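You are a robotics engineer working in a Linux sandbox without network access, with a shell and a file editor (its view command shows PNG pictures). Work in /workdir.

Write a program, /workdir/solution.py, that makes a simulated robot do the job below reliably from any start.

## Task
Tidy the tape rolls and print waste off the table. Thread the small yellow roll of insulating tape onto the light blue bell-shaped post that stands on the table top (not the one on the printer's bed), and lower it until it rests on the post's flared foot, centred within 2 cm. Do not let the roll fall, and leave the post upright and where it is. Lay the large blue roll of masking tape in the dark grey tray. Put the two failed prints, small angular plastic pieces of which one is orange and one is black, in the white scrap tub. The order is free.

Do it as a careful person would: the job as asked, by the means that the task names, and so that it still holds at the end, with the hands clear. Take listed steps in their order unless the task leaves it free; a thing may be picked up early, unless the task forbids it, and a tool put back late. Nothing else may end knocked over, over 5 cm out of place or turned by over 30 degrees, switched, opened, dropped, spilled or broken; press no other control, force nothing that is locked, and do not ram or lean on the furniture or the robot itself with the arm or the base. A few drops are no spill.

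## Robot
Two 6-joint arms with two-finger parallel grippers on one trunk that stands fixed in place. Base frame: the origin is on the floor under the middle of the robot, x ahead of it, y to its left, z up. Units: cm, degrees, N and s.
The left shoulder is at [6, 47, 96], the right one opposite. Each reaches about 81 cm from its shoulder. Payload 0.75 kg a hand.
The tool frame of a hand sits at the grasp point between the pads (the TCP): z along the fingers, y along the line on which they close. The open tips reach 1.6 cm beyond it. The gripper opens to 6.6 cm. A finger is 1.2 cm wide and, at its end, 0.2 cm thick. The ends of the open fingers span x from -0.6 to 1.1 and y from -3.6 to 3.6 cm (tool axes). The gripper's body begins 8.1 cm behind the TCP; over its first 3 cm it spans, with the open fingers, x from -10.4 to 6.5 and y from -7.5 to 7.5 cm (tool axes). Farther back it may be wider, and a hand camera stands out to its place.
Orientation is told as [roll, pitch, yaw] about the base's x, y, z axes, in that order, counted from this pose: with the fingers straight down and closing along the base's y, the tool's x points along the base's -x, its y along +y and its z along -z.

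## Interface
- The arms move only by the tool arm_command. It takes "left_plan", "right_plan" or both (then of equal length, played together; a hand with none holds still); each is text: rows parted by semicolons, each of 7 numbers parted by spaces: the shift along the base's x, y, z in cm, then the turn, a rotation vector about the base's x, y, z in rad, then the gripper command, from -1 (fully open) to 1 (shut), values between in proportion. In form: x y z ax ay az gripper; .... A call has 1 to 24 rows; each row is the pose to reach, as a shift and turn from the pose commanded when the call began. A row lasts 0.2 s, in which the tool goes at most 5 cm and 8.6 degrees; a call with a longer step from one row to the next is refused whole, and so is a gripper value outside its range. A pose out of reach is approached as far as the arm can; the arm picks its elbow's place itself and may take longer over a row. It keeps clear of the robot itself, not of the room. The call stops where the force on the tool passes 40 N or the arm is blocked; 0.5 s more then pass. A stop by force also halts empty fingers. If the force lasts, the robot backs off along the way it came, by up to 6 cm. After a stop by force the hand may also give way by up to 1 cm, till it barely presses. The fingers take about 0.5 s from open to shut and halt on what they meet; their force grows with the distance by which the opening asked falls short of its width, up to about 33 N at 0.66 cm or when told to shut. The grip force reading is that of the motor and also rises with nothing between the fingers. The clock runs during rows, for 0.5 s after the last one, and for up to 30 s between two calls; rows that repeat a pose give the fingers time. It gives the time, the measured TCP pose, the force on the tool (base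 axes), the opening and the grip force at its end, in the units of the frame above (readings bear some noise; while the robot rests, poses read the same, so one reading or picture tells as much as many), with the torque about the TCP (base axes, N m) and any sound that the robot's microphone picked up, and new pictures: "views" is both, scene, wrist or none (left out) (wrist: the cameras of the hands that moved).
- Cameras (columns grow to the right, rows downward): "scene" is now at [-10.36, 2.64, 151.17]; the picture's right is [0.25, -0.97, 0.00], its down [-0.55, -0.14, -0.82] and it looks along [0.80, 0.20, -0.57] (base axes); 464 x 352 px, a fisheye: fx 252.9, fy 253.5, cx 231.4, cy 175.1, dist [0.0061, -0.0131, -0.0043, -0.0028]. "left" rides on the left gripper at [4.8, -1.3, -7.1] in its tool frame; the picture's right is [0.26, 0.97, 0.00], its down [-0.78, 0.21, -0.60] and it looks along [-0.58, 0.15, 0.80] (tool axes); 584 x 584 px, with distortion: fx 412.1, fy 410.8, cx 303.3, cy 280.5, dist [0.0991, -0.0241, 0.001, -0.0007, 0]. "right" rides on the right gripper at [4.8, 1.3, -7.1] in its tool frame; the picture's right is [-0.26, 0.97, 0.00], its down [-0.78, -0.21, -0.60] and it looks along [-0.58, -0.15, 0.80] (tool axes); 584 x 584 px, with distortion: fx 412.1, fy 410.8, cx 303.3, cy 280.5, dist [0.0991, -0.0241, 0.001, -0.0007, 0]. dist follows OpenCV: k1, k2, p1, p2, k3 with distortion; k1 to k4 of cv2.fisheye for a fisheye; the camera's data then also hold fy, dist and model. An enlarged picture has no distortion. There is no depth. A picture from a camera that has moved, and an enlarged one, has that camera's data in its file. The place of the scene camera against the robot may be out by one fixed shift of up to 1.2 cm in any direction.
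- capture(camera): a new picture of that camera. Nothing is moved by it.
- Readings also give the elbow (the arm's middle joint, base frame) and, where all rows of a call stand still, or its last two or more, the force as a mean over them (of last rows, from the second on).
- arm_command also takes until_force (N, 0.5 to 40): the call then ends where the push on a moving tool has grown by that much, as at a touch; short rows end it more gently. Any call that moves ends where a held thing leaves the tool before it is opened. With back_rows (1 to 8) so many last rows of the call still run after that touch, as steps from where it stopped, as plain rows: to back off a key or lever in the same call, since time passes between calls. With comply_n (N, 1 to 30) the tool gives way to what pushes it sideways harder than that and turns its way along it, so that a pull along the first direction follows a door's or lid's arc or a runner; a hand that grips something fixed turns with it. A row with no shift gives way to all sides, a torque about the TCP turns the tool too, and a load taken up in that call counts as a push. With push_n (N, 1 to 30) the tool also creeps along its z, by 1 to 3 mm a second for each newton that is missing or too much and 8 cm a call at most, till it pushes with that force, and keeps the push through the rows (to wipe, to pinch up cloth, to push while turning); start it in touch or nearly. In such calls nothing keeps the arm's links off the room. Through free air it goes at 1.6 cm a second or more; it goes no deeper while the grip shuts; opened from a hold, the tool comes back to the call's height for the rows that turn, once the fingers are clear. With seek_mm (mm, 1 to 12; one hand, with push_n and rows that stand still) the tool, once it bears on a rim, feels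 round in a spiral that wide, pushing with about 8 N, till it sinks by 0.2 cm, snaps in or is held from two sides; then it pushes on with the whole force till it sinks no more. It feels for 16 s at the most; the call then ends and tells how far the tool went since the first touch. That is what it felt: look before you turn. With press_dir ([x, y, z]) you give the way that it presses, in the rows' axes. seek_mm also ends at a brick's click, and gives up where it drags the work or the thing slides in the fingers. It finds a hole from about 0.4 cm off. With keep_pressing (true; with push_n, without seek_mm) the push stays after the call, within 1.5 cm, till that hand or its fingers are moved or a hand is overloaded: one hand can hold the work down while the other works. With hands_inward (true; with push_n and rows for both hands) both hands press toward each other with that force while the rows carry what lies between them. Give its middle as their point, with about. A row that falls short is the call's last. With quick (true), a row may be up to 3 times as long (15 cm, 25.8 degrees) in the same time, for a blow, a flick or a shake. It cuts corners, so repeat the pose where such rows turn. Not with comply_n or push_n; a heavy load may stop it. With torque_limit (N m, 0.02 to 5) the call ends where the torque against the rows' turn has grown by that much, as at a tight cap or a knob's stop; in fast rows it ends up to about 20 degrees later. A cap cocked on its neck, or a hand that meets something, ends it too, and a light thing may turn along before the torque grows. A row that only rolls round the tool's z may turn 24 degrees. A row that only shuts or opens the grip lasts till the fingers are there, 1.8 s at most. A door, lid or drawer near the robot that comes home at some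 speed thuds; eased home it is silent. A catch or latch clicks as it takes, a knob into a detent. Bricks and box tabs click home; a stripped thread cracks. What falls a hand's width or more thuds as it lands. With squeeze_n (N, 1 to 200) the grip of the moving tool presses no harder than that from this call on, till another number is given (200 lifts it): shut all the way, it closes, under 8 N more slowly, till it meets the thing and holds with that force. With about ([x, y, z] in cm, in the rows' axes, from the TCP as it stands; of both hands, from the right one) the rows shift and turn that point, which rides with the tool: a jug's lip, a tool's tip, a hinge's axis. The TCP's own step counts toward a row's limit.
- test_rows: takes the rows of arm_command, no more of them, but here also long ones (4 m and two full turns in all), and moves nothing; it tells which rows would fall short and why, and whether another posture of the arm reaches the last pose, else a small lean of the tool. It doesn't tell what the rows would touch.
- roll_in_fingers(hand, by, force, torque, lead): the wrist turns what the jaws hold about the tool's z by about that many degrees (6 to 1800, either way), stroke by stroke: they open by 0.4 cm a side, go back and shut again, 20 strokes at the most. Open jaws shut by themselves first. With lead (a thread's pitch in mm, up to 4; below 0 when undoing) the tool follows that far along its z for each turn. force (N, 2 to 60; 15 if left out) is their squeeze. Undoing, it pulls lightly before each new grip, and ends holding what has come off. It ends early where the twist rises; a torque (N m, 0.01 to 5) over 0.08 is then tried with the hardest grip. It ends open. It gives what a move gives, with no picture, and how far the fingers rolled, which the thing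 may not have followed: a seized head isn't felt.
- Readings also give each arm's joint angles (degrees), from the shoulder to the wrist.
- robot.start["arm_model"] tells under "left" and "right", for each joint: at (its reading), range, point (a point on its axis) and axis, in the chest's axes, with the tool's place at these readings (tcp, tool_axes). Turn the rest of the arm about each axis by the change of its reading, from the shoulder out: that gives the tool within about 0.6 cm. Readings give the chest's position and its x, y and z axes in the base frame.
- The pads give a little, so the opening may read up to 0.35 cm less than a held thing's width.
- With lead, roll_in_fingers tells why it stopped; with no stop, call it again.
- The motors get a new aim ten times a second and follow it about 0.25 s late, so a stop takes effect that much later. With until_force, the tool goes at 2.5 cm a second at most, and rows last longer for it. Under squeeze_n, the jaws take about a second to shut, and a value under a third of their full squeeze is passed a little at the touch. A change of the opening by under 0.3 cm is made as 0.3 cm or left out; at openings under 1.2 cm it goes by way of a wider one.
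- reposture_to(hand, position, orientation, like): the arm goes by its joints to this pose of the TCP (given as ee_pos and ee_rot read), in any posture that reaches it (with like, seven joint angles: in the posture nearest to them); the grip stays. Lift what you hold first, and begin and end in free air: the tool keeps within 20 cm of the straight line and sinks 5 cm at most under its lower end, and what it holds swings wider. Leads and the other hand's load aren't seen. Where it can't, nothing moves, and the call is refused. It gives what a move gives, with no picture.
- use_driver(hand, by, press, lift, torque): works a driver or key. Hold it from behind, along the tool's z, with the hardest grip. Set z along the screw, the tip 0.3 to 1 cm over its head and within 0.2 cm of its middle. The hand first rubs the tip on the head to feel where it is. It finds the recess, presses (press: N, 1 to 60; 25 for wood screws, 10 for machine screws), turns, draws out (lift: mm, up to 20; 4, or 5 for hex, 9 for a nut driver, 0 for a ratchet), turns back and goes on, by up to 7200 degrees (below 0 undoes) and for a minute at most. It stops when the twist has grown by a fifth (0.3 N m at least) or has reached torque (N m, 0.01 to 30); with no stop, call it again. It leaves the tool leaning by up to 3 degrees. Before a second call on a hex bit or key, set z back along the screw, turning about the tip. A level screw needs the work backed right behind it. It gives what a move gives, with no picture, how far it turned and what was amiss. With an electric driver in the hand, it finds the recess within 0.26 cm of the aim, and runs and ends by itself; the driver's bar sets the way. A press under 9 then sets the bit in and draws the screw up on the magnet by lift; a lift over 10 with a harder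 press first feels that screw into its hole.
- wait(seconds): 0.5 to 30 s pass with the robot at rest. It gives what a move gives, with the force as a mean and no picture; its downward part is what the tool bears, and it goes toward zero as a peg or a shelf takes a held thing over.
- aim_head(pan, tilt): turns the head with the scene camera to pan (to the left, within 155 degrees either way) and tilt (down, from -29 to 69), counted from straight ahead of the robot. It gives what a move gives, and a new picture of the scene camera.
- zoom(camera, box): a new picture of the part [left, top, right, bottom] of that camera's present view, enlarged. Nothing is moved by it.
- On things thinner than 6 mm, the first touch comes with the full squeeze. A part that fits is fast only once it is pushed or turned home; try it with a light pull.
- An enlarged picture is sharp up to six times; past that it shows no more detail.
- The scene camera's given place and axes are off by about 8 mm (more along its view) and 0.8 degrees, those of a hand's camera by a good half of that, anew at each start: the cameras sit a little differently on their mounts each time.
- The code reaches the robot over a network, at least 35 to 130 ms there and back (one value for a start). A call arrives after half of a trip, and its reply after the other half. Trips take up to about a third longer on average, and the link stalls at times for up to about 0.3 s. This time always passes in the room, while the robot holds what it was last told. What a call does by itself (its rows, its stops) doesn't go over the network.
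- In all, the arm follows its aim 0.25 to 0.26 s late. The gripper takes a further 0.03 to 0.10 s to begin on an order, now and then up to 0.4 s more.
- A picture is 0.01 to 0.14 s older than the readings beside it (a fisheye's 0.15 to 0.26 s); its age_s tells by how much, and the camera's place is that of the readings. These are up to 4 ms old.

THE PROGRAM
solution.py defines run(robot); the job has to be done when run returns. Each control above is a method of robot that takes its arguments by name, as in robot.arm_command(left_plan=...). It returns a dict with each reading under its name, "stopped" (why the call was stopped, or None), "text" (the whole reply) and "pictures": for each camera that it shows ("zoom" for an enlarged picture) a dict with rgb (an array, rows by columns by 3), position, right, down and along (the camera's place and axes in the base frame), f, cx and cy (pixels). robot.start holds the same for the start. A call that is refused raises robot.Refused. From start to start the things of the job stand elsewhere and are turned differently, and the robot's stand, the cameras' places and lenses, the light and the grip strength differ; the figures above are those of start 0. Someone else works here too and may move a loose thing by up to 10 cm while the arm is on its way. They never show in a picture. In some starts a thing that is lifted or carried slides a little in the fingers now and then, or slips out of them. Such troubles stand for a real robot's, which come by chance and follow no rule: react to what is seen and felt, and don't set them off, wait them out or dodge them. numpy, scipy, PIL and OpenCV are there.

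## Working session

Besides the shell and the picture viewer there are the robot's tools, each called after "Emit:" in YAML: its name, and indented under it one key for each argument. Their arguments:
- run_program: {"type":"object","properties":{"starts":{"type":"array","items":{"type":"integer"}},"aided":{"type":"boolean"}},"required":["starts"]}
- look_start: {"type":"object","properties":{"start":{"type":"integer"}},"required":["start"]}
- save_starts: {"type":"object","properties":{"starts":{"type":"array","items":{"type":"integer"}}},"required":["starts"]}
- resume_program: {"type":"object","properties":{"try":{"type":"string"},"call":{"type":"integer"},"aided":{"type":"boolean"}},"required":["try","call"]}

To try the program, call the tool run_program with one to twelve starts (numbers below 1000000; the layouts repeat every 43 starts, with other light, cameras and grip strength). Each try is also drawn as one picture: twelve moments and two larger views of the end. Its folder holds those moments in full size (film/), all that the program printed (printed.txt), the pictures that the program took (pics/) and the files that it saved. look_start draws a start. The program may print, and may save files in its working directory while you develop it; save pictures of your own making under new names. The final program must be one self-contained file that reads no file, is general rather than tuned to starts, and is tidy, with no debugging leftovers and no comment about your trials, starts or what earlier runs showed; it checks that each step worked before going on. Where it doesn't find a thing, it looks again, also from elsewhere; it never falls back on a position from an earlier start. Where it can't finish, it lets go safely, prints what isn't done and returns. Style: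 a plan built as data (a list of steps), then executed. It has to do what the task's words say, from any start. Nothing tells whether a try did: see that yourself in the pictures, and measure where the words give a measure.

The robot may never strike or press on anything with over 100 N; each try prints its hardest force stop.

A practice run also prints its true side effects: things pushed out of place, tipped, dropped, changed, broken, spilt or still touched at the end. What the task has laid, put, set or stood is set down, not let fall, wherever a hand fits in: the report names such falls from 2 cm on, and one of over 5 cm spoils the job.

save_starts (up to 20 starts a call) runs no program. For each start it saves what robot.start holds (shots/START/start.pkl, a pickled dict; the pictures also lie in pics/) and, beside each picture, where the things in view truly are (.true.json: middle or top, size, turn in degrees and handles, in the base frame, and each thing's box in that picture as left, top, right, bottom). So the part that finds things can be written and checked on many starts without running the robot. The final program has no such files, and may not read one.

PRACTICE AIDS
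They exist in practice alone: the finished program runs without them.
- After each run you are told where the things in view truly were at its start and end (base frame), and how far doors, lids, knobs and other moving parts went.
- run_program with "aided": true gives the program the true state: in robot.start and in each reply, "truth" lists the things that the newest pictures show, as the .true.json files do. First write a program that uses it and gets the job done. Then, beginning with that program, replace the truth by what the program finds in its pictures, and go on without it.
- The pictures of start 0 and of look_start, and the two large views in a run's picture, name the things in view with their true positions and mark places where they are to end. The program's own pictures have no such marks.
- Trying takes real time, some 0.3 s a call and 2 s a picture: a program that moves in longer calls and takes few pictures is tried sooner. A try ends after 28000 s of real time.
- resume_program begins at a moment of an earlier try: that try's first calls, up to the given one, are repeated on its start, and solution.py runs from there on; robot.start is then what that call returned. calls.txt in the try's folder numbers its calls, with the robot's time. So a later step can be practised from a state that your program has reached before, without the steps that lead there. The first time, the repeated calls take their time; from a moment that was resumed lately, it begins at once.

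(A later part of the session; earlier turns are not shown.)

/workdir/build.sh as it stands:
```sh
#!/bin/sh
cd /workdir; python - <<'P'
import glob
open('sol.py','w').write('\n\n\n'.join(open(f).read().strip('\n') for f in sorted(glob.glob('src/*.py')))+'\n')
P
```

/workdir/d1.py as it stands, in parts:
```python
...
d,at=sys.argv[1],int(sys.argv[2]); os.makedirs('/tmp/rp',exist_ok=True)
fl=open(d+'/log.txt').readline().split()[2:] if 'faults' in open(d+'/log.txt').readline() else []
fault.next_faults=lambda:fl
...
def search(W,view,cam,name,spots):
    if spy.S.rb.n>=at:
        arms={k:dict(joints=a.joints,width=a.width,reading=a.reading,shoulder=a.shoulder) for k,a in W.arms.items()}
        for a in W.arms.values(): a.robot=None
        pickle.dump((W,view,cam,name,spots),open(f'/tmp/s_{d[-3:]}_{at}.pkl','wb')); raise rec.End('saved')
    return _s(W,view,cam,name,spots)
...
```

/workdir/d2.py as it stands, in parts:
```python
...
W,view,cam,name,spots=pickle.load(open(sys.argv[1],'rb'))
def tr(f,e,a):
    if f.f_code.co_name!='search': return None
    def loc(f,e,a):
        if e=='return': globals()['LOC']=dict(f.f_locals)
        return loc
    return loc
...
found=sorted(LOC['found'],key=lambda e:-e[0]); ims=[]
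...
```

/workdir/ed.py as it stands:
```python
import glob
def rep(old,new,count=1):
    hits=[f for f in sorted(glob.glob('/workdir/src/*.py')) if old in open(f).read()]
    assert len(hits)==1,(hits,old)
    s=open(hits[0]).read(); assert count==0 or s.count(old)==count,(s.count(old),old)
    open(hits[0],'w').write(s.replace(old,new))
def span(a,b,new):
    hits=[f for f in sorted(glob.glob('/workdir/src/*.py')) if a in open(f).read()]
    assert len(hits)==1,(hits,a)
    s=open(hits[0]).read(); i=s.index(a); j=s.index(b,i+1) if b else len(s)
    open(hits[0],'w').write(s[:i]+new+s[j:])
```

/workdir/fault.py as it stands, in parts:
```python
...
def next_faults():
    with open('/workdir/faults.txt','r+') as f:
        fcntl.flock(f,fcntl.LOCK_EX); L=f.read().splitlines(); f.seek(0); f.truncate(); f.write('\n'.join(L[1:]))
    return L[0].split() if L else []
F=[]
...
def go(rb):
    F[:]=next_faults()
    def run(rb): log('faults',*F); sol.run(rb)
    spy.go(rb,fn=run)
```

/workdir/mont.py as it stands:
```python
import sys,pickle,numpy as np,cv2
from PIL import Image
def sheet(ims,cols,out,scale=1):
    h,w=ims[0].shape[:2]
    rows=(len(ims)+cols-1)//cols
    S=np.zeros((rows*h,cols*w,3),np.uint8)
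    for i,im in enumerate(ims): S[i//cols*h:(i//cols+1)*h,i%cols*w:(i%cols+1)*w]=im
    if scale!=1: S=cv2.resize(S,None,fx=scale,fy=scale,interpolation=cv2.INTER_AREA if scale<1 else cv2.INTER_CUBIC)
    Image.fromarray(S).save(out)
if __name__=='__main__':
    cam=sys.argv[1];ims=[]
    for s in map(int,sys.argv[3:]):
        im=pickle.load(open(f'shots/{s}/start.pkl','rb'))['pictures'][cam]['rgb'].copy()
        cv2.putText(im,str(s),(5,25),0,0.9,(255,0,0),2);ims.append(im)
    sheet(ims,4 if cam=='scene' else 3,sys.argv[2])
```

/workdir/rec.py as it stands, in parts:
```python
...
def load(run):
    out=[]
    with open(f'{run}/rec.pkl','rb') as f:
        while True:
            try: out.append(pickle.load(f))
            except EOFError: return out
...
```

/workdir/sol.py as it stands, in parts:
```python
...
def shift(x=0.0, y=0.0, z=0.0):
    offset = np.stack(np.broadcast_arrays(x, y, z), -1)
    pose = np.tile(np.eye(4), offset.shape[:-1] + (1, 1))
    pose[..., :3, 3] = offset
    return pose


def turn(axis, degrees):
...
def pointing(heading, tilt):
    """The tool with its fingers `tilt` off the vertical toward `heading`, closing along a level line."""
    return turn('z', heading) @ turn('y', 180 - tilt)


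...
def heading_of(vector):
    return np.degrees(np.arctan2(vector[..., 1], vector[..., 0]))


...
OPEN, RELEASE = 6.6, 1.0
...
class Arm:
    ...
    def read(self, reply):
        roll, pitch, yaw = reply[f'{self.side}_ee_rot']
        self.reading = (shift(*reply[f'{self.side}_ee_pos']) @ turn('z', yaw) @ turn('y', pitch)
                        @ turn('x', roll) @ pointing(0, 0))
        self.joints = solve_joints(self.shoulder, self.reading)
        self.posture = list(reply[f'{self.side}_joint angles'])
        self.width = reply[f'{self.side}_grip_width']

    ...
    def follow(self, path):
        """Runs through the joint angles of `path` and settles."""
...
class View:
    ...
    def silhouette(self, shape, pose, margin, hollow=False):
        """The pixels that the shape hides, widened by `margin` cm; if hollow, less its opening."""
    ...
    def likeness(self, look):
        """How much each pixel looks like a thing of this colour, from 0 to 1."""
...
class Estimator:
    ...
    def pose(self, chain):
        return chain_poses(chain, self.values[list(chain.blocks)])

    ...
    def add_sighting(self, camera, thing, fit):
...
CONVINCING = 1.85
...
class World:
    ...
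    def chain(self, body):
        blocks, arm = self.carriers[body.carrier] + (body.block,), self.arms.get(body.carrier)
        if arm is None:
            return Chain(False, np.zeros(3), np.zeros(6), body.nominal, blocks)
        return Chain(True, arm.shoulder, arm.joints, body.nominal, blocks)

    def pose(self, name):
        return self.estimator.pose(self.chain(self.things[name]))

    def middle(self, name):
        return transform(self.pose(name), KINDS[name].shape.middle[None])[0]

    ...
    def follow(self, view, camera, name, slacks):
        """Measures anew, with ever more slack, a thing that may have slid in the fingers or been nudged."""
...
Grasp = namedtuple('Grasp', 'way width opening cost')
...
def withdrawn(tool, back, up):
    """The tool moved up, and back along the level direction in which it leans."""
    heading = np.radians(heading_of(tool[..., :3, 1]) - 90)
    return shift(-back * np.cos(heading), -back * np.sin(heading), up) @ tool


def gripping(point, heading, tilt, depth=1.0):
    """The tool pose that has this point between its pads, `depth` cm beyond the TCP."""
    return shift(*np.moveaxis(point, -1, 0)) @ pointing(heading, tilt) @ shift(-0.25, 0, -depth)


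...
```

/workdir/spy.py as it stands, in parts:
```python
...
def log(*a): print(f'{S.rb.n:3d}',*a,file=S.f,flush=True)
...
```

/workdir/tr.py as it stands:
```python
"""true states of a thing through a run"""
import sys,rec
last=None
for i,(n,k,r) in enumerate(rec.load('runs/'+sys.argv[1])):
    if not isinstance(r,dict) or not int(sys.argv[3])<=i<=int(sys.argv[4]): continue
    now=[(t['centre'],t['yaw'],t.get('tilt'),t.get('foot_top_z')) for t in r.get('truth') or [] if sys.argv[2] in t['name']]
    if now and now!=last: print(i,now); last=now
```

View /workdir/v/b.png

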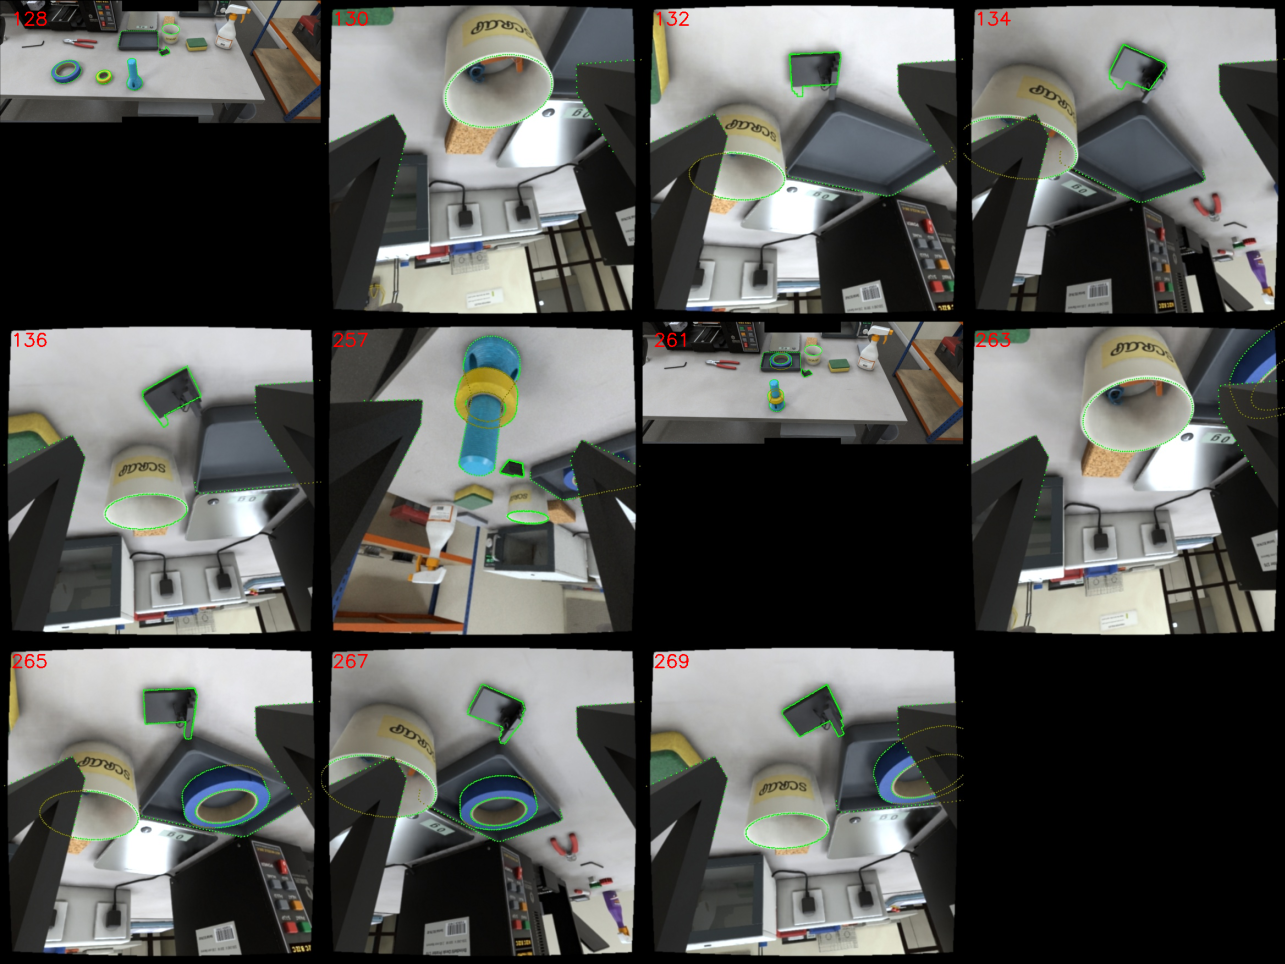

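View /workdir/v/a.png

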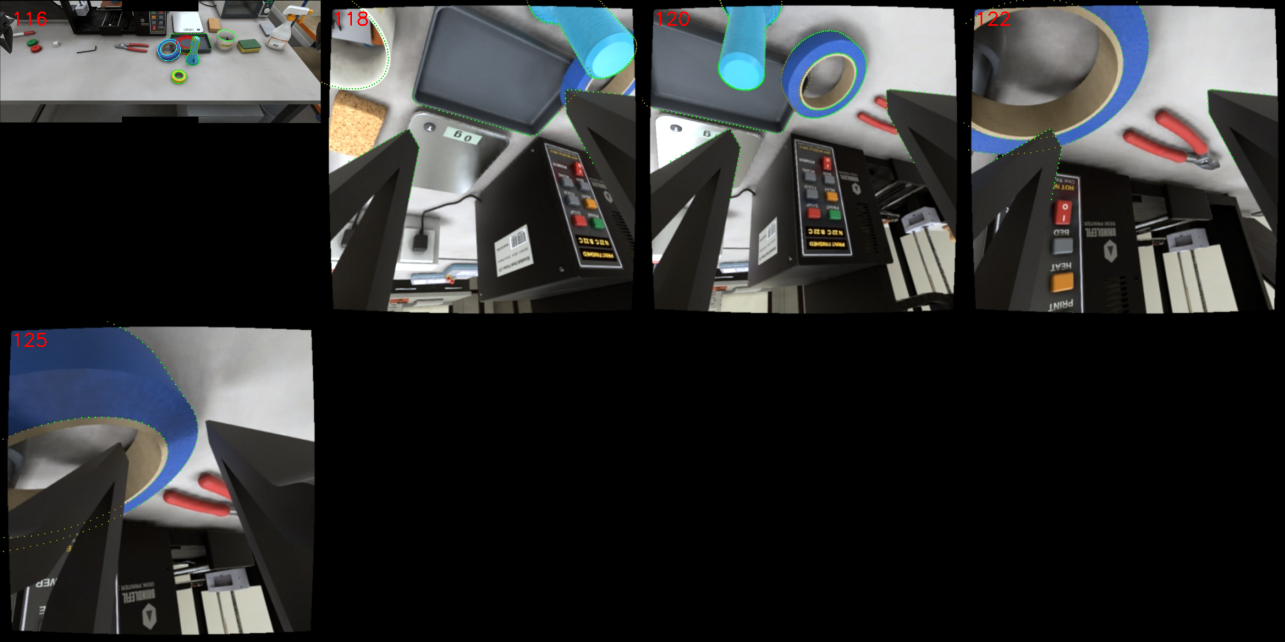

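```bash
cd /workdir; python - <<'E'
from ed import rep, span
span("                beside = clear & view.silhouette","    def follow(self, view, camera, name, slacks):",'''                beside = np.isinf(cover) & view.silhouette(shape, fit.pose, 1.5) & ~view.silhouette(shape, fit.pose, 0.4)
                spill = np.sum(view.likeness(pattern.look) * beside) / max(beside.sum(), 1)
                merit = score + fit.support + 0.5 * fit.exposure - 4 * spill
                if merit > CONVINCING:
                    found.append((merit + 2 * fit.support, body, fit))
        if found:
            _, self.things[name], fit = max(found, key=lambda entry: entry[0])
            self.estimator.add_sighting(self.chain(camera), self.chain(self.things[name]), fit)
            self.missing.discard(name)
        return bool(found)

''')
rep("""                seen = self.world.search(view, camera, name, [self.world.middle(name)[:2]])
""","""                self.world.search(view, camera, name, [self.world.middle(name)[:2]])
""")
span("def gripping(point","class OnPrint:",'''def gripping(point, heading, tilt, depth=1.0):
    """The tool pose that has this point between its pads, `depth` cm beyond the TCP."""
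    return shift(*np.moveaxis(point, -1, 0)) @ pointing(heading, tilt) @ shift(-0.25, 0, -depth)


def unspun(pose):
    """A roll's pose without its turn about its own axis. Only its lean is left, as it may rest on something."""
    return pose @ turn('z', -heading_of(pose[:2, 0]))


class AcrossRoll:
    """Round the outside, which leaves the hole free. The fingers slide up to the roll from behind."""
    bounds = [(-80, 80), (15, 48)]

    @staticmethod
    def grasp(pose, bearing, heading, tilt):
        tool = unspun(pose) @ gripping((0, 0, 1.15), bearing + heading, tilt)
        way = [withdrawn(tool, 2.5, 4), withdrawn(tool, 2.2, 0.1), tool]
        return Grasp(way, 6.2, OPEN, ((tilt - 28) / 20) ** 2)


class ByWall:
    """One finger inside the roll and one outside."""
    bounds = [(-130, 130), (0, 48), (-1, 1)]

    @staticmethod
    def grasp(pose, bearing, heading, tilt, flank):
        tool = gripping((0, 0, 1.6), bearing + heading, tilt, 0.7) @ shift(y=np.copysign(4.6, flank))
        return Grasp([unspun(pose) @ shift(z=rise) @ tool for rise in (4, 0)], 1.9, 3.6, (tilt / 35) ** 2)


''')
rep("def grasp(cls, pose, bearing, choice, tilt, along):","def grasp(cls, pose, _bearing, choice, tilt, along):")
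rep("return shift(*np.moveaxis(point, -1, 0)) @ pointing(heading, tilt) @ shift(-0.25, 0, -depth)","return shift(*np.transpose(point)) @ pointing(heading, tilt) @ shift(-0.25, 0, -depth)")
E
./build.sh; python d2.py /tmp/s_344_68.pkl;  python tr.py 019_start349 masking 0 106 | head -3;  python tr.py 019_start353 masking 0 85;  python tr.py 019_start350 insul 0 162; cat p6.py | head -50
```

```text
4.22 sup 0.98 exp 1.00 sur 0.6 [51.4 -5.  89.6] yaw -62 up [-0.04 -0.01  1.  ]
4.10 sup 0.98 exp 1.00 sur 1.3 [51.4 -5.  89.5] yaw -63 up [-0.05  0.02  1.  ]
4.04 sup 0.98 exp 1.00 sur 1.4 [51.4 -5.  89.6] yaw -62 up [-0.04 -0.01  1.  ]
3.66 sup 0.84 exp 1.00 sur 11.9 [50.3 -5.9 91.5] yaw -55 up [ 0.73  0.6  -0.32]
3.65 sup 0.82 exp 1.00 sur 10.9 [50.3 -6.  91.6] yaw -53 up [ 0.72  0.63 -0.29]
3.64 sup 0.85 exp 1.00 sur 11.7 [50.3 -5.8 91.5] yaw -55 up [ 0.73  0.59 -0.35]
3.63 sup 0.81 exp 1.00 sur 0.5 [51.2 -5.1 90. ] yaw 119 up [0.02 0.02 1.  ]
3.63 sup 0.81 exp 1.00 sur 1.0 [51.2 -5.1 90. ] yaw 119 up [0.02 0.02 1.  ]
0 [([38.1, 18.8, 91.2], 15.0, 0, [90.0, 92.5])]
89 [([33.7, 15.5, 91.2], 18.0, 0, [90.0, 92.5])]
104 [([33.6, 15.5, 91.3], 20.0, 0, [90.0, 92.5])]
0 [([29.7, 38.8, 91.2], -81.0, 0, [90.0, 92.5])]
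79 [([35.9, 35.6, 91.2], -79.0, 0, [90.0, 92.5])]
0 [([35.8, 24.6, 90.9], 103.0, 0, [90.0, 91.9])]
160 [([42.3, 22.4, 90.9], 109.0, 0, [90.0, 91.9])]
import pickle,numpy as np,cv2
from mont import sheet
np.set_printoptions(precision=2,suppress=True,linewidth=200)
R=pickle.load(open('/tmp/c0.pkl','rb'))+pickle.load(open('/tmp/c1.pkl','rb'))
ims=[]
for name in ('orange print','black print'):
  for true in (True,False):
    rs=[r for r in R if r['name']==name and r['true']==true]
    print(name,true,len(rs))
    for k in ('score','sup','exp','inner','ring','dist'): print('   ',k,np.percentile([r[k] for r in rs],[0,5,25,50,75,95,100]))
    for j,k in enumerate('hsv'): print('   ',k,np.percentile([r['hsv'][j] for r in rs],[0,5,25,50,75,95,100]))
    rs.sort(key=lambda r:(r['sup']+r['score'])*(1 if true else -1))
    for r in (rs+[None]*24)[:24]:
        im=np.zeros((130,130,3),np.uint8)
        if r:
            im[30:,:100]=r['im']; cv2.putText(im,f"{r['run']}:{r['i']}{'F'*r['fallen']} {r['at'][0]:.0f},{r['at'][1]:.0f}",(0,11),0,0.38,(255,255,0),1); cv2.putText(im,f"{r['score']:.2f} {r['sup']:.2f} {r['inner']:.2f} {r['ring']:.2f}",(0,25),0,0.36,(255,255,255),1)
        ims.append(im)
sheet(ims,12,'v/a.png')
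```

```bash
cd /workdir; python - <<'E'
from ed import rep
rep("""                beside = np.isinf(cover) & view.silhouette(shape, fit.pose, 1.5) & ~view.silhouette(shape, fit.pose, 0.4)
""","""                beside = view.silhouette(shape, fit.pose, 1.5) & ~view.silhouette(shape, fit.pose, 0.4) & np.isinf(cover)
""".replace("view.silhouette(shape, fit.pose, 1.5) & ~view.silhouette(shape, fit.pose, 0.4) & np.isinf(cover)\n","wide & ~close & np.isinf(cover)\n").replace("                beside","                wide, close = (view.silhouette(shape, fit.pose, margin) for margin in (1.5, 0.4))\n                beside"))
import rec,json
key=lambda s:f"{s['left_ee_pos']}{s['right_ee_pos']}"
D={}
for s in (344,349):
    d=f'runs/019_start{s}'; D[key(rec.load(d)[0][2])]=open(d+'/log.txt').readline().split()[2:]
json.dump(D,open('faults.json','w')); print(D)
s=open('fault.py').read()
s=s.replace("    F[:]=next_faults()\n","    import json; s=rb.start; F[:]=json.load(open('/workdir/faults.json')).get(f\"{s['left_ee_pos']}{s['right_ee_pos']}\") or next_faults()\n")
open('fault.py','w').write(s)
E
./build.sh; cat > faults.txt <<'E'
mid:o:0.3 mid:b:0.6 mid:m:0.7 mid:y:0.7
mid:o:0.6 mid:b:0.8 mid:m:0.9 mid:y:0.8
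mid:o:0.7 mid:b:0.5 mid:m:0.3 mid:y:1
mid:o:1 mid:b:0.7 mid:m:0.8 mid:y:0.6
mid:o:0.5 mid:b:0.9 mid:m:1 mid:y:0.9
mid:o:0.9 mid:b:0.3 mid:m:0.6 mid:y:0.3
E
cat > ev.sh <<'E'
#!/bin/sh
for d in runs/$1*; do echo "== ${d#runs/}"; grep -E "FAULT|TROUBLE|in tub|scout|find|end real" $d/log.txt | cut -c1-90 | sed 's/TROUBLE the /!/; s/FAULT //; s/ print//; s/ tape//; s/has left the fingers/lost/; s/in tub //; s/insulating/yellow/' | tr -s ' ' | tr '\n' ';'; echo; done
E
chmod +x ev.sh
```

```text
{'[29.98, 18.92, 115.74][30.09, -46.98, 115.81]': ['mid:b:0.4', 'twist:o:50', 'twist:m:15', 'twist:y:25'], '[30.05, 46.95, 115.86][30.02, -29.21, 115.7]': ['mid:m:0.5', 'mid:y:0.5', 'mid:o:0.8']}
```

Emit:
run_program:
  starts: [344,349,355,356,357,361,363,364]
  aided: true

```text
start 344: the program ran to its end; ended at 711 s after 321 calls; force stops 0; side effects: none; picture: runs/020_start344/film.png
truly, at the start (base frame, cm): insulating tape middle [34.1, 23.0, 90.9], turned 12.0 degrees; light blue printed post middle [31.4, 9.8, 96.9], turned -90.0 degrees; masking tape middle [36.6, 39.6, 91.2], turned -62.0 degrees; finished parts tray middle [58.5, 10.5, 91.4], turned -88.0 degrees; failed print middle [28.8, -11.1, 91.3], turned 60.0 degrees; scrap tub middle [61.3, -6.2, 93.5], turned -90.0 degrees; failed print middle [40.5, -4.9, 91.3], turned -16.0 degrees; bed cleaner spray trigger middle [55.5, -36.7, 108.0], turned to -0.0 degrees (shut 0.0, open 20.0); bed cleaner spray middle [57.0, -34.0, 101.2], turned 60.0 degrees; stop key middle [65.4, 25.7, 106.1], slid to -0.0 (shut 0.0, open 0.3); print key middle [65.4, 29.3, 106.1], slid to -0.0 (shut 0.0, open 0.3); feed key middle [65.4, 25.7, 103.0], slid to -0.0 (shut 0.0, open 0.3); heat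 key middle [65.4, 29.3, 103.0], slid to -0.0 (shut 0.0, open 0.3); home key middle [65.4, 25.7, 99.9], slid to -0.0 (shut 0.0, open 0.3); bed key middle [65.4, 29.3, 99.9], slid to -0.0 (shut 0.0, open 0.3); printer power switch middle [65.2, 29.3, 96.7], turned to 14.0 degrees (shut -14.0, open 14.0)
truly, at the end (base frame, cm): insulating tape middle [31.4, 9.9, 95.8], turned -3.0 degrees; light blue printed post middle [31.4, 9.9, 96.9], turned -90.0 degrees; masking tape middle [58.6, 10.7, 91.6], turned -78.0 degrees; finished parts tray middle [58.5, 10.5, 91.4], turned -88.0 degrees; scrap tub middle [61.4, -6.2, 93.5], turned -90.0 degrees; failed print middle [60.6, -7.6, 93.5], turned -129.0 degrees; bed cleaner spray trigger middle [55.5, -36.7, 108.0], turned to -0.0 degrees (shut 0.0, open 20.0); bed cleaner spray middle [57.0, -34.0, 101.2], turned 60.0 degrees; hex key middle [55.0, 64.0, 90.2], turned -78.0 degrees; pliers middle [57.3, 41.0, 90.8], turned 82.0 degrees
truly, parts that move: bed cleaner spray trigger turns from 0 (shut) to 20 (open) degrees: -0 at the start, -0 to -0 on the way, -0 at the end; stop key slides from 0 (shut) to 3 (open) mm: -0 at the start, -0 to -0 on the way, -0 at the end; print key slides from 0 (shut) to 3 (open) mm: -0 at the start, -0 to -0 on the way, -0 at the end; feed key slides from 0 (shut) to 3 (open) mm: -0 at the start, -0 to -0 on the way, -0 at the end; heat key slides from 0 (shut) to 3 (open) mm: -0 at the start, -0 to -0 on the way, -0 at the end; home key slides from 0 (shut) to 3 (open) mm: -0 at the start, -0 to -0 on the way, -0 at the end; bed key slides from 0 (shut) to 3 (open) mm: -0 at the start, -0 to -0 on the way, -0 at the end; printer power switch turns from -14 (shut) to 14 (open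) degrees: 14 at the start, 14 to 14 on the way, 14 at the end

start 349: the program ran to its end; ended at 599 s after 235 calls; force stops 0; side effects: none; picture: runs/020_start349/film.png
truly, at the start (base frame, cm): insulating tape middle [36.3, -7.0, 90.9], turned 153.0 degrees; light blue printed post middle [47.0, -14.3, 96.9], turned -90.0 degrees; masking tape middle [38.1, 18.8, 91.2], turned 15.0 degrees; finished parts tray middle [58.5, -14.5, 91.4], turned -88.0 degrees; failed print middle [48.0, -32.7, 91.3], turned 125.0 degrees; scrap tub middle [58.0, -32.0, 93.5], turned -90.0 degrees; failed print middle [41.3, -32.1, 91.3], turned 80.0 degrees; hex key middle [55.0, 39.0, 90.2], turned -78.0 degrees; printed test cube middle [58.5, 56.0, 91.0], turned 21.0 degrees; sponge middle [56.0, -44.0, 91.6]; filament curl middle [59.6, -31.1, 91.1], turned -40.0 degrees; printed gear middle [55.0, 65.0, 90.8], turned -90.0 degrees; bed cleaner spray trigger middle [55.5, -61.7, 108.0], turned to -0.0 degrees (shut 0.0, open 20.0); bed cleaner spray middle [57.0, -59.0, 101.2], turned 60.0 degrees; printed gear middle [59.8, 69.5, 90.8], turned -53.0 degrees
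truly, at the end (base frame, cm): insulating tape middle [47.1, -14.3, 95.8], turned -131.0 degrees; light blue printed post middle [47.1, -14.3, 96.9], turned -90.0 degrees; masking tape middle [58.6, -14.2, 91.6], turned 11.0 degrees; finished parts tray middle [58.5, -14.5, 91.4], turned -88.0 degrees; failed print middle [59.1, -31.3, 91.7], turned 86.0 degrees; scrap tub middle [58.0, -32.0, 93.5], turned -90.0 degrees; failed print middle [58.2, -33.7, 94.1], turned 89.0 degrees; bed cleaner spray trigger middle [55.5, -61.7, 108.0], turned to -0.0 degrees (shut 0.0, open 20.0); bed cleaner spray middle [57.0, -59.0, 101.2], turned 60.0 degrees; sponge middle [56.0, -44.0, 91.6]; hex key middle [55.0, 39.0, 90.2], turned -78.0 degrees; printed test cube middle [58.5, 56.0, 91.0], turned 21.0 degrees; printed gear middle [55.0, 65.0, 90.8], turned -90.0 degrees
truly, parts that move: bed cleaner spray trigger turns from 0 (shut) to 20 (open) degrees: -0 at the start, -0 to -0 on the way, -0 at the end; bench scale tare button slides from 0 (shut) to 2 (open) mm: -0 at the start, -0 to -0 on the way, -0 at the end; filament dryer door turns from 0 (shut) to 110 (open) degrees: 0 at the start, 0 to 0 on the way, 0 at the end; dryer dial turns from 0 (shut) to 240 (open) degrees: 0 at the start, 0 to 0 on the way, 0 at the end; head cable chain slides from 0 (shut) to 55 (open) mm: 0 at the start, 0 to 0 on the way, 0 at the end; print key slides from 0 (shut) to 3 (open) mm: -0 at the start, -0 to -0 on the way, -0 at the end; heat key slides from 0 (shut) to 3 (open) mm: -0 at the start, -0 to -0 on the way, -0 at the end; stop key slides from 0 (shut) to 3 (open) mm: -0 at the start, -0 to -0 on the way, -0 at the end
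not done: the orange print to the tub (last trouble: neither hand has room for the orange print)

start 355: the program ran to its end; ended at 1069 s after 441 calls; force stops 0; side effects: none; picture: runs/020_start355/film.png
truly, at the start (base frame, cm): insulating tape middle [40.9, 10.4, 90.9], turned -16.0 degrees; light blue printed post middle [29.5, -0.8, 96.9], turned -90.0 degrees; masking tape middle [33.5, 26.1, 91.2], turned 79.0 degrees; finished parts tray middle [56.4, 7.4, 91.4], turned 88.0 degrees; failed print middle [34.0, -18.5, 91.3], turned -126.0 degrees; scrap tub middle [57.6, -10.9, 93.5], turned 44.0 degrees; failed print middle [47.4, -12.8, 91.3], turned -88.0 degrees; sponge middle [56.0, -24.0, 91.6]; stop key middle [65.4, 20.7, 106.1], slid to -0.0 (shut 0.0, open 0.3); feed key middle [65.4, 20.7, 103.0], slid to -0.0 (shut 0.0, open 0.3); print key middle [65.4, 24.3, 106.1], slid to -0.0 (shut 0.0, open 0.3); bed cleaner spray trigger middle [55.5, -41.7, 108.0], turned to -0.0 degrees (shut 0.0, open 20.0); home key middle [65.4, 20.7, 99.9], slid to -0.0 (shut 0.0, open 0.3); heat key middle [65.4, 24.3, 103.0], slid to -0.0 (shut 0.0, open 0.3); bed key middle [65.4, 24.3, 99.9], slid to -0.0 (shut 0.0, open 0.3); bed cleaner spray middle [57.0, -39.0, 101.2], turned 60.0 degrees
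truly, at the end (base frame, cm): insulating tape middle [18.7, -1.1, 5.5], turned -116.0 degrees; light blue printed post middle [29.8, -1.1, 96.9], turned -89.0 degrees; masking tape middle [56.1, 8.2, 91.6], turned 88.0 degrees; finished parts tray middle [56.4, 7.4, 91.4], turned 88.0 degrees; scrap tub middle [57.5, -10.9, 93.5], turned 45.0 degrees; failed print middle [57.7, -10.8, 93.5], turned -116.0 degrees; bed cleaner spray trigger middle [55.5, -41.7, 108.0], turned to -0.0 degrees (shut 0.0, open 20.0); bed cleaner spray middle [57.0, -39.0, 101.2], turned 60.0 degrees; hex key middle [55.0, 59.0, 90.2], turned -78.0 degrees; pliers middle [57.3, 36.0, 90.8], turned 82.0 degrees
truly, parts that move: stop key slides from 0 (shut) to 3 (open) mm: -0 at the start, -0 to -0 on the way, -0 at the end; feed key slides from 0 (shut) to 3 (open) mm: -0 at the start, -0 to -0 on the way, -0 at the end; print key slides from 0 (shut) to 3 (open) mm: -0 at the start, -0 to -0 on the way, -0 at the end; bed cleaner spray trigger turns from 0 (shut) to 20 (open) degrees: -0 at the start, -0 to -0 on the way, -0 at the end; home key slides from 0 (shut) to 3 (open) mm: -0 at the start, -0 to -0 on the way, -0 at the end; heat key slides from 0 (shut) to 3 (open) mm: -0 at the start, -0 to -0 on the way, -0 at the end; bed key slides from 0 (shut) to 3 (open) mm: -0 at the start, -0 to -0 on the way, -0 at the end; bench scale tare button slides from 0 (shut) to 2 (open) mm: -0 at the start, -0 to -0 on the way, -0 at the end
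not done: the insulating tape to the post (last trouble: the insulating tape is nowhere to be seen)

start 356: the program ran to its end; ended at 1165 s after 477 calls; force stops 0; side effects: masking tape was dropped, not set down; insulating tape was dropped, not set down; picture: runs/020_start356/film.png
truly, at the start (base frame, cm): insulating tape middle [42.6, 24.9, 90.9], turned -97.0 degrees; light blue printed post middle [30.1, 13.6, 96.9], turned -90.0 degrees; masking tape middle [42.1, 41.6, 91.2], turned -109.0 degrees; finished parts tray middle [56.0, 18.2, 91.4], turned -90.0 degrees; failed print middle [47.0, -5.1, 91.3], turned -32.0 degrees; scrap tub middle [58.0, -2.0, 93.5], turned -90.0 degrees; failed print middle [35.0, -12.0, 91.3], turned -39.0 degrees; bed cleaner spray middle [57.0, -29.0, 101.2], turned 60.0 degrees; stop key middle [65.4, 30.7, 106.1], slid to -0.0 (shut 0.0, open 0.3); feed key middle [65.4, 30.7, 103.0], slid to -0.0 (shut 0.0, open 0.3); print key middle [65.4, 34.3, 106.1], slid to -0.0 (shut 0.0, open 0.3); heat key middle [65.4, 34.3, 103.0], slid to -0.0 (shut 0.0, open 0.3); home key middle [65.4, 30.7, 99.9], slid to -0.0 (shut 0.0, open 0.3); bed key middle [65.4, 34.3, 99.9], slid to -0.0 (shut 0.0, open 0.3); printer power switch middle [65.2, 34.3, 96.7], turned to 14.0 degrees (shut -14.0, open 14.0)
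truly, at the end (base frame, cm): insulating tape middle [30.1, 13.5, 95.8], turned -70.0 degrees; light blue printed post middle [30.1, 13.5, 96.9], turned -91.0 degrees; masking tape middle [62.5, 18.0, 94.2], turned 22.0 degrees; finished parts tray middle [56.1, 18.2, 91.4], turned -90.0 degrees; failed print middle [59.6, -3.3, 92.1], turned 27.0 degrees; scrap tub middle [58.0, -2.0, 93.5], turned -90.0 degrees; failed print middle [58.4, -0.5, 93.5], turned -25.0 degrees; bed cleaner spray trigger middle [55.5, -31.7, 108.0], turned to -0.0 degrees (shut 0.0, open 20.0); bed cleaner spray middle [57.0, -29.0, 101.2], turned 60.0 degrees; pliers middle [57.3, 46.0, 90.8], turned 82.0 degrees
truly, parts that move: stop key slides from 0 (shut) to 3 (open) mm: -0 at the start, -0 to -0 on the way, -0 at the end; feed key slides from 0 (shut) to 3 (open) mm: -0 at the start, -0 to -0 on the way, -0 at the end; print key slides from 0 (shut) to 3 (open) mm: -0 at the start, -0 to -0 on the way, -0 at the end; heat key slides from 0 (shut) to 3 (open) mm: -0 at the start, -0 to -0 on the way, -0 at the end; home key slides from 0 (shut) to 3 (open) mm: -0 at the start, -0 to -0 on the way, -0 at the end; bed key slides from 0 (shut) to 3 (open) mm: -0 at the start, -0 to -0 on the way, -0 at the end; printer power switch turns from -14 (shut) to 14 (open) degrees: 14 at the start, 14 to 14 on the way, 14 at the end; bed cleaner spray trigger turns from 0 (shut) to 20 (open) degrees: -0 at the start, -0 to -0 on the way, -0 at the end
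not done: the masking tape to the tray (last trouble: the masking tape is nowhere to be seen)

start 357: the program ran to its end; ended at 573 s after 253 calls; force stops 0; side effects: insulating tape was dropped, not set down; masking tape was dropped, not set down; picture: runs/020_start357/film.png
truly, at the start (base frame, cm): insulating tape middle [38.7, 12.1, 90.9], turned 125.0 degrees; light blue printed post middle [43.6, -4.1, 96.9], turned -90.0 degrees; masking tape middle [38.7, 35.2, 91.2], turned 45.0 degrees; finished parts tray middle [58.5, 5.5, 91.4], turned -88.0 degrees; failed print middle [32.0, -6.9, 91.3], turned 135.0 degrees; scrap tub middle [59.7, -11.4, 93.5], turned -83.0 degrees; failed print middle [45.0, -23.4, 91.3], turned -81.0 degrees; sponge middle [56.0, -24.0, 91.6]; stop key middle [65.4, 20.7, 106.1], slid to -0.0 (shut 0.0, open 0.3); feed key middle [65.4, 20.7, 103.0], slid to -0.0 (shut 0.0, open 0.3); print key middle [65.4, 24.3, 106.1], slid to -0.0 (shut 0.0, open 0.3); home key middle [65.4, 20.7, 99.9], slid to -0.0 (shut 0.0, open 0.3); heat key middle [65.4, 24.3, 103.0], slid to -0.0 (shut 0.0, open 0.3); bed key middle [65.4, 24.3, 99.9], slid to -0.0 (shut 0.0, open 0.3); printer power switch middle [65.2, 24.3, 96.7], turned to 14.0 degrees (shut -14.0, open 14.0); bed cleaner spray middle [57.0, -39.0, 101.2], turned 60.0 degrees
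truly, at the end (base frame, cm): insulating tape middle [43.6, -4.1, 95.8], turned 104.0 degrees; light blue printed post middle [43.6, -4.1, 96.9], turned -90.0 degrees; masking tape middle [58.4, 8.2, 91.6], turned 36.0 degrees; finished parts tray middle [58.5, 5.5, 91.4], turned -88.0 degrees; scrap tub middle [59.7, -11.5, 93.5], turned -83.0 degrees; bed cleaner spray trigger middle [55.5, -41.7, 108.0], turned to -0.0 degrees (shut 0.0, open 20.0); bed cleaner spray middle [57.0, -39.0, 101.2], turned 60.0 degrees; hex key middle [55.0, 59.0, 90.2], turned -78.0 degrees; pliers middle [57.3, 36.0, 90.8], turned 82.0 degrees
truly, parts that move: stop key slides from 0 (shut) to 3 (open) mm: -0 at the start, -0 to -0 on the way, -0 at the end; feed key slides from 0 (shut) to 3 (open) mm: -0 at the start, -0 to -0 on the way, -0 at the end; print key slides from 0 (shut) to 3 (open) mm: -0 at the start, -0 to -0 on the way, -0 at the end; home key slides from 0 (shut) to 3 (open) mm: -0 at the start, -0 to -0 on the way, -0 at the end; heat key slides from 0 (shut) to 3 (open) mm: -0 at the start, -0 to -0 on the way, -0 at the end; bed key slides from 0 (shut) to 3 (open) mm: -0 at the start, -0 to -0 on the way, -0 at the end; printer power switch turns from -14 (shut) to 14 (open) degrees: 14 at the start, 14 to 14 on the way, 14 at the end; bed cleaner spray trigger turns from 0 (shut) to 20 (open) degrees: -0 at the start, -0 to -0 on the way, -0 at the end

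start 361: the program ran to its end; ended at 463 s after 201 calls; force stops 0; side effects: none; picture: runs/020_start361/film.png
truly, at the start (base frame, cm): insulating tape middle [42.7, 0.6, 90.9], turned -32.0 degrees; light blue printed post middle [34.5, -9.5, 96.9], turned -90.0 degrees; masking tape middle [37.2, 15.1, 91.2], turned -19.0 degrees; finished parts tray middle [56.2, -2.7, 91.4], turned -84.0 degrees; failed print middle [31.0, -19.7, 91.3], turned -122.0 degrees; scrap tub middle [62.8, -20.0, 93.5], turned -178.0 degrees; failed print middle [42.8, -22.2, 91.3], turned 2.0 degrees; hex key middle [55.0, 49.0, 90.2], turned -78.0 degrees; printed test cube middle [58.5, 66.0, 91.0], turned 21.0 degrees; pliers middle [57.3, 26.0, 90.8], turned 82.0 degrees; sponge middle [56.0, -34.0, 91.6]
truly, at the end (base frame, cm): insulating tape middle [34.0, -10.2, 95.8], turned 23.0 degrees; light blue printed post middle [34.0, -10.2, 96.9], turned -91.0 degrees; masking tape middle [56.4, -0.8, 91.6], turned -2.0 degrees; finished parts tray middle [56.2, -2.7, 91.4], turned -84.0 degrees; scrap tub middle [62.9, -19.9, 93.5], turned -178.0 degrees; failed print middle [64.2, -20.4, 93.4], turned -75.0 degrees; bed cleaner spray trigger middle [55.5, -51.7, 108.0], turned to -0.0 degrees (shut 0.0, open 20.0); bed cleaner spray middle [57.0, -49.0, 101.2], turned 60.0 degrees; hex key middle [55.0, 49.0, 90.2], turned -78.0 degrees; sponge middle [56.0, -34.0, 91.6]
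truly, parts that move: bed cleaner spray trigger turns from 0 (shut) to 20 (open) degrees: -0 at the start, -0 to -0 on the way, -0 at the end; bench scale tare button slides from 0 (shut) to 2 (open) mm: -0 at the start, -0 to -0 on the way, -0 at the end; filament dryer door turns from 0 (shut) to 110 (open) degrees: 0 at the start, 0 to 0 on the way, 0 at the end; dryer dial turns from 0 (shut) to 240 (open) degrees: 0 at the start, 0 to 0 on the way, 0 at the end; home key slides from 0 (shut) to 3 (open) mm: -0 at the start, -0 to -0 on the way, -0 at the end; feed key slides from 0 (shut) to 3 (open) mm: -0 at the start, -0 to -0 on the way, -0 at the end; printer power switch turns from -14 (shut) to 14 (open) degrees: 14 at the start, 14 to 14 on the way, 14 at the end; head cable chain slides from 0 (shut) to 55 (open) mm: 0 at the start, 0 to 0 on the way, 0 at the end

start 363: the program ran to its end; ended at 626 s after 270 calls; force stops 0; side effects: insulating tape was dropped, not set down; picture: runs/020_start363/film.png
truly, at the start (base frame, cm): insulating tape middle [49.9, 11.3, 90.9], turned -76.0 degrees; light blue printed post middle [41.1, 7.2, 96.9], turned -90.0 degrees; masking tape middle [38.0, 25.8, 91.2], turned -65.0 degrees; finished parts tray middle [63.5, 10.5, 91.4], turned -88.0 degrees; failed print middle [49.1, -4.4, 91.3], turned 23.0 degrees; scrap tub middle [60.2, -6.5, 93.5], turned 89.0 degrees; failed print middle [42.6, -11.7, 91.3], turned 177.0 degrees; sponge middle [61.0, -19.0, 91.6]
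truly, at the end (base frame, cm): insulating tape middle [41.2, 7.0, 95.8], turned -60.0 degrees; light blue printed post middle [41.2, 7.0, 96.9], turned -90.0 degrees; masking tape middle [63.5, 11.8, 91.6], turned -44.0 degrees; finished parts tray middle [63.5, 10.5, 91.4], turned -88.0 degrees; scrap tub middle [60.2, -6.5, 93.5], turned 89.0 degrees; failed print middle [61.9, -6.0, 94.0], turned -54.0 degrees; bed cleaner spray trigger middle [60.5, -36.7, 108.0], turned to -0.0 degrees (shut 0.0, open 20.0); bed cleaner spray middle [62.0, -34.0, 101.2], turned 60.0 degrees
truly, parts that move: bed cleaner spray trigger turns from 0 (shut) to 20 (open) degrees: -0 at the start, -0 to -0 on the way, -0 at the end; bench scale tare button slides from 0 (shut) to 2 (open) mm: -0 at the start, -0 to -0 on the way, -0 at the end; filament dryer door turns from 0 (shut) to 110 (open) degrees: 0 at the start, 0 to 0 on the way, 0 at the end; feed key slides from 0 (shut) to 3 (open) mm: -0 at the start, -0 to -0 on the way, -0 at the end; home key slides from 0 (shut) to 3 (open) mm: -0 at the start, -0 to -0 on the way, -0 at the end; stop key slides from 0 (shut) to 3 (open) mm: -0 at the start, -0 to -0 on the way, -0 at the end; printer power switch turns from -14 (shut) to 14 (open) degrees: 14 at the start, 14 to 14 on the way, 14 at the end; bed key slides from 0 (shut) to 3 (open) mm: -0 at the start, -0 to -0 on the way, -0 at the end

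start 364: the program ran to its end; ended at 458 s after 204 calls; force stops 0; side effects: masking tape was dropped, not set down; picture: runs/020_start364/film.png
truly, at the start (base frame, cm): insulating tape middle [40.0, 10.8, 90.9], turned 123.0 degrees; light blue printed post middle [32.8, -2.9, 96.9], turned -90.0 degrees; masking tape middle [40.5, 39.8, 91.2], turned -179.0 degrees; finished parts tray middle [58.5, 10.5, 91.4], turned -88.0 degrees; failed print middle [40.7, -5.6, 91.3], turned 152.0 degrees; scrap tub middle [55.3, -6.6, 93.5], turned 78.0 degrees; failed print middle [44.2, -16.8, 91.3], turned 162.0 degrees; filament curl middle [56.7, -7.9, 91.1], turned 178.0 degrees; sponge middle [56.0, -19.0, 91.6]; bed cleaner spray middle [57.0, -34.0, 101.2], turned 60.0 degrees; stop key middle [65.4, 25.7, 106.1], slid to -0.0 (shut 0.0, open 0.3); feed key middle [65.4, 25.7, 103.0], slid to -0.0 (shut 0.0, open 0.3); print key middle [65.4, 29.3, 106.1], slid to -0.0 (shut 0.0, open 0.3); home key middle [65.4, 25.7, 99.9], slid to -0.0 (shut 0.0, open 0.3); heat key middle [65.4, 29.3, 103.0], slid to -0.0 (shut 0.0, open 0.3)
truly, at the end (base frame, cm): insulating tape middle [32.7, -2.4, 95.8], turned 104.0 degrees; light blue printed post middle [32.7, -2.4, 96.9], turned -90.0 degrees; masking tape middle [58.7, 10.7, 91.6], turned 171.0 degrees; finished parts tray middle [58.2, 10.6, 91.4], turned -88.0 degrees; scrap tub middle [55.3, -6.6, 93.5], turned 78.0 degrees; bed cleaner spray trigger middle [55.5, -36.7, 108.0], turned to -0.0 degrees (shut 0.0, open 20.0); bed cleaner spray middle [57.0, -34.0, 101.2], turned 60.0 degrees; hex key middle [55.0, 64.0, 90.2], turned -78.0 degrees; pliers middle [57.3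, 41.0, 90.8], turned 82.0 degrees
truly, parts that move: stop key slides from 0 (shut) to 3 (open) mm: -0 at the start, -0 to -0 on the way, -0 at the end; feed key slides from 0 (shut) to 3 (open) mm: -0 at the start, -0 to -0 on the way, -0 at the end; print key slides from 0 (shut) to 3 (open) mm: -0 at the start, -0 to -0 on the way, -0 at the end; home key slides from 0 (shut) to 3 (open) mm: -0 at the start, -0 to -0 on the way, -0 at the end; heat key slides from 0 (shut) to 3 (open) mm: -0 at the start, -0 to -0 on the way, -0 at the end; bed cleaner spray trigger turns from 0 (shut) to 20 (open) degrees: -0 at the start, -0 to -0 on the way, -0 at the end; bench scale tare button slides from 0 (shut) to 2 (open) mm: -0 at the start, -0 to -0 on the way, -0 at the end; filament dryer door turns from 0 (shut) to 110 (open) degrees: 0 at the start, 0 to 0 on the way, 0 at the end
```

```bash
cd /workdir
./ev.sh 020 | cut -c1-900
```

```text
== 020_start344
 18 twist:o:50; 27 !orange has turned in the fingers; 42 !way to the tub has changed; 83 orange True;100 mid:b:0.4;104 !black lost;116 !black is out of sight;127 !black is out of sight;138 !black is out of sight;149 !black is out of sight;160 !black is out of sight;177 twist:m:15;180 !way to the tray has changed;219 twist:y:25;222 !yellow has turned in the fingers;228 !way to the post has changed;277 !black is out of sight;313 black False;315 black False;317 black False;321 end real 1258s cpu 253s;
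== 020_start349
 18 mid:o:0.8; 22 !orange lost; 27 find orange; 34 scout left orange; 41 scout right orange; 46 TROUBLE neither hand has room for the orange; 49 find orange; 56 scout left orange; 61 TROUBLE neither hand has room for the orange; 64 TROUBLE neither hand has room for the orange; 67 TROUBLE neither hand has room for the orange; 70 TROUBLE neither hand has room for the orange;100 black False;102 black False;104 black False;118 mid:m:0.5;122 !masking lost;173 mid:y:0.5;177 !yellow lost;217 TROUBLE neither hand has room for the orange;220 TROUBLE neither hand has room for the orange;223 TROUBLE neither hand has room for the orange;226 TROUBLE neither hand has room for the orange;229 TROUBLE neither hand has room for the orange;232 TROUBLE neither hand has room for the orange;235 end real 989s cpu 262s;
== 020_start355
 18 mid:o:0.5; 22 !orange lost; 40 !fingers missed the orange; 74 orange True; 90 mid:b:0.9; 94 !black lost;100 find black;107 scout left black;114 scout right black;122 black False;124 black False;126 black False;142 mid:m:1;147 !masking lost;160 !way to the yellow has changed;178 mid:y:0.9;182 !yellow lost;188 find yellow;196 scout left yellow;203 scout right yellow;209 !yellow is nowhere to be seen;213 find yellow;221 scout left yellow;228 scout right yellow;234 !yellow is nowhere to be seen;238 find yellow;246 scout left yellow;253 scout right yellow;259 !yellow is nowhere to be seen;263 find yellow;271 scout left yellow;278 scout right yellow;284 !yellow is nowhere to be seen;288 find yellow;296 scout left yellow;303 scout right yellow;309 !yellow is nowhere to be seen;313 find yellow;322 scout left yellow;329 scout right yellow;335 !yellow is nowhere to be seen;339 find yellow;348 
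== 020_start356
 18 mid:o:0.3; 22 !orange lost; 35 !way to the orange has changed; 70 orange False; 72 orange True; 89 mid:b:0.6; 93 !black lost;126 black False;128 black False;130 black False;146 mid:m:0.7;150 !masking lost;156 find masking;163 scout left masking;170 scout right masking;176 !masking is nowhere to be seen;180 find masking;187 scout left masking;194 scout right masking;200 !masking is nowhere to be seen;204 find masking;211 scout left masking;218 scout right masking;224 !masking is nowhere to be seen;228 find masking;235 scout left masking;242 scout right masking;248 !masking is nowhere to be seen;252 find masking;259 scout left masking;266 scout right masking;272 !masking is nowhere to be seen;289 mid:y:0.7;293 !yellow lost;333 find masking;340 scout left masking;347 scout right masking;353 !masking is nowhere to be seen;357 find masking;364 scout left masking;371 scout right masking;37
== 020_start357
 18 mid:o:0.9; 22 !orange lost; 28 find orange; 35 scout left orange; 42 TROUBLE neither hand has room for the orange; 45 find orange; 52 scout left orange; 59 scout right orange; 67 orange False; 69 orange True; 85 mid:b:0.3; 89 !black lost;124 black False;126 black False;128 black False;144 mid:m:0.6;148 !masking lost;199 mid:y:0.3;203 !yellow lost;214 !way to the yellow has changed;253 end real 828s cpu 150s;
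== 020_start361
 14 !way to the orange has changed; 31 mid:o:1; 35 !orange lost; 40 find orange; 47 scout left orange; 54 scout right orange; 62 orange False; 64 orange True; 80 mid:b:0.7; 84 !black lost;116 black True;132 mid:m:0.8;136 !masking lost;155 mid:y:0.6;159 !yellow lost;201 end real 701s cpu 120s;
== 020_start363
 18 mid:o:0.7; 22 !orange lost; 59 orange False; 61 orange True; 77 mid:b:0.5; 81 !black lost; 87 find black; 94 scout left black;101 TROUBLE neither hand has room for the black;115 !fingers missed the black;148 black False;150 black False;152 black False;168 mid:m:0.3;172 !masking lost;223 mid:y:1;227 !yellow lost;232 find yellow;270 end real 1017s cpu 202s;
== 020_start364
 18 mid:o:0.6; 22 !orange lost; 47 !way to the orange has changed; 54 find orange; 85 orange True;101 mid:b:0.8;105 !black lost;120 !masking is out of sight;136 mid:m:0.9;141 !masking lost;160 mid:y:0.8;164 !yellow lost;204 end real 724s cpu 129s;
```

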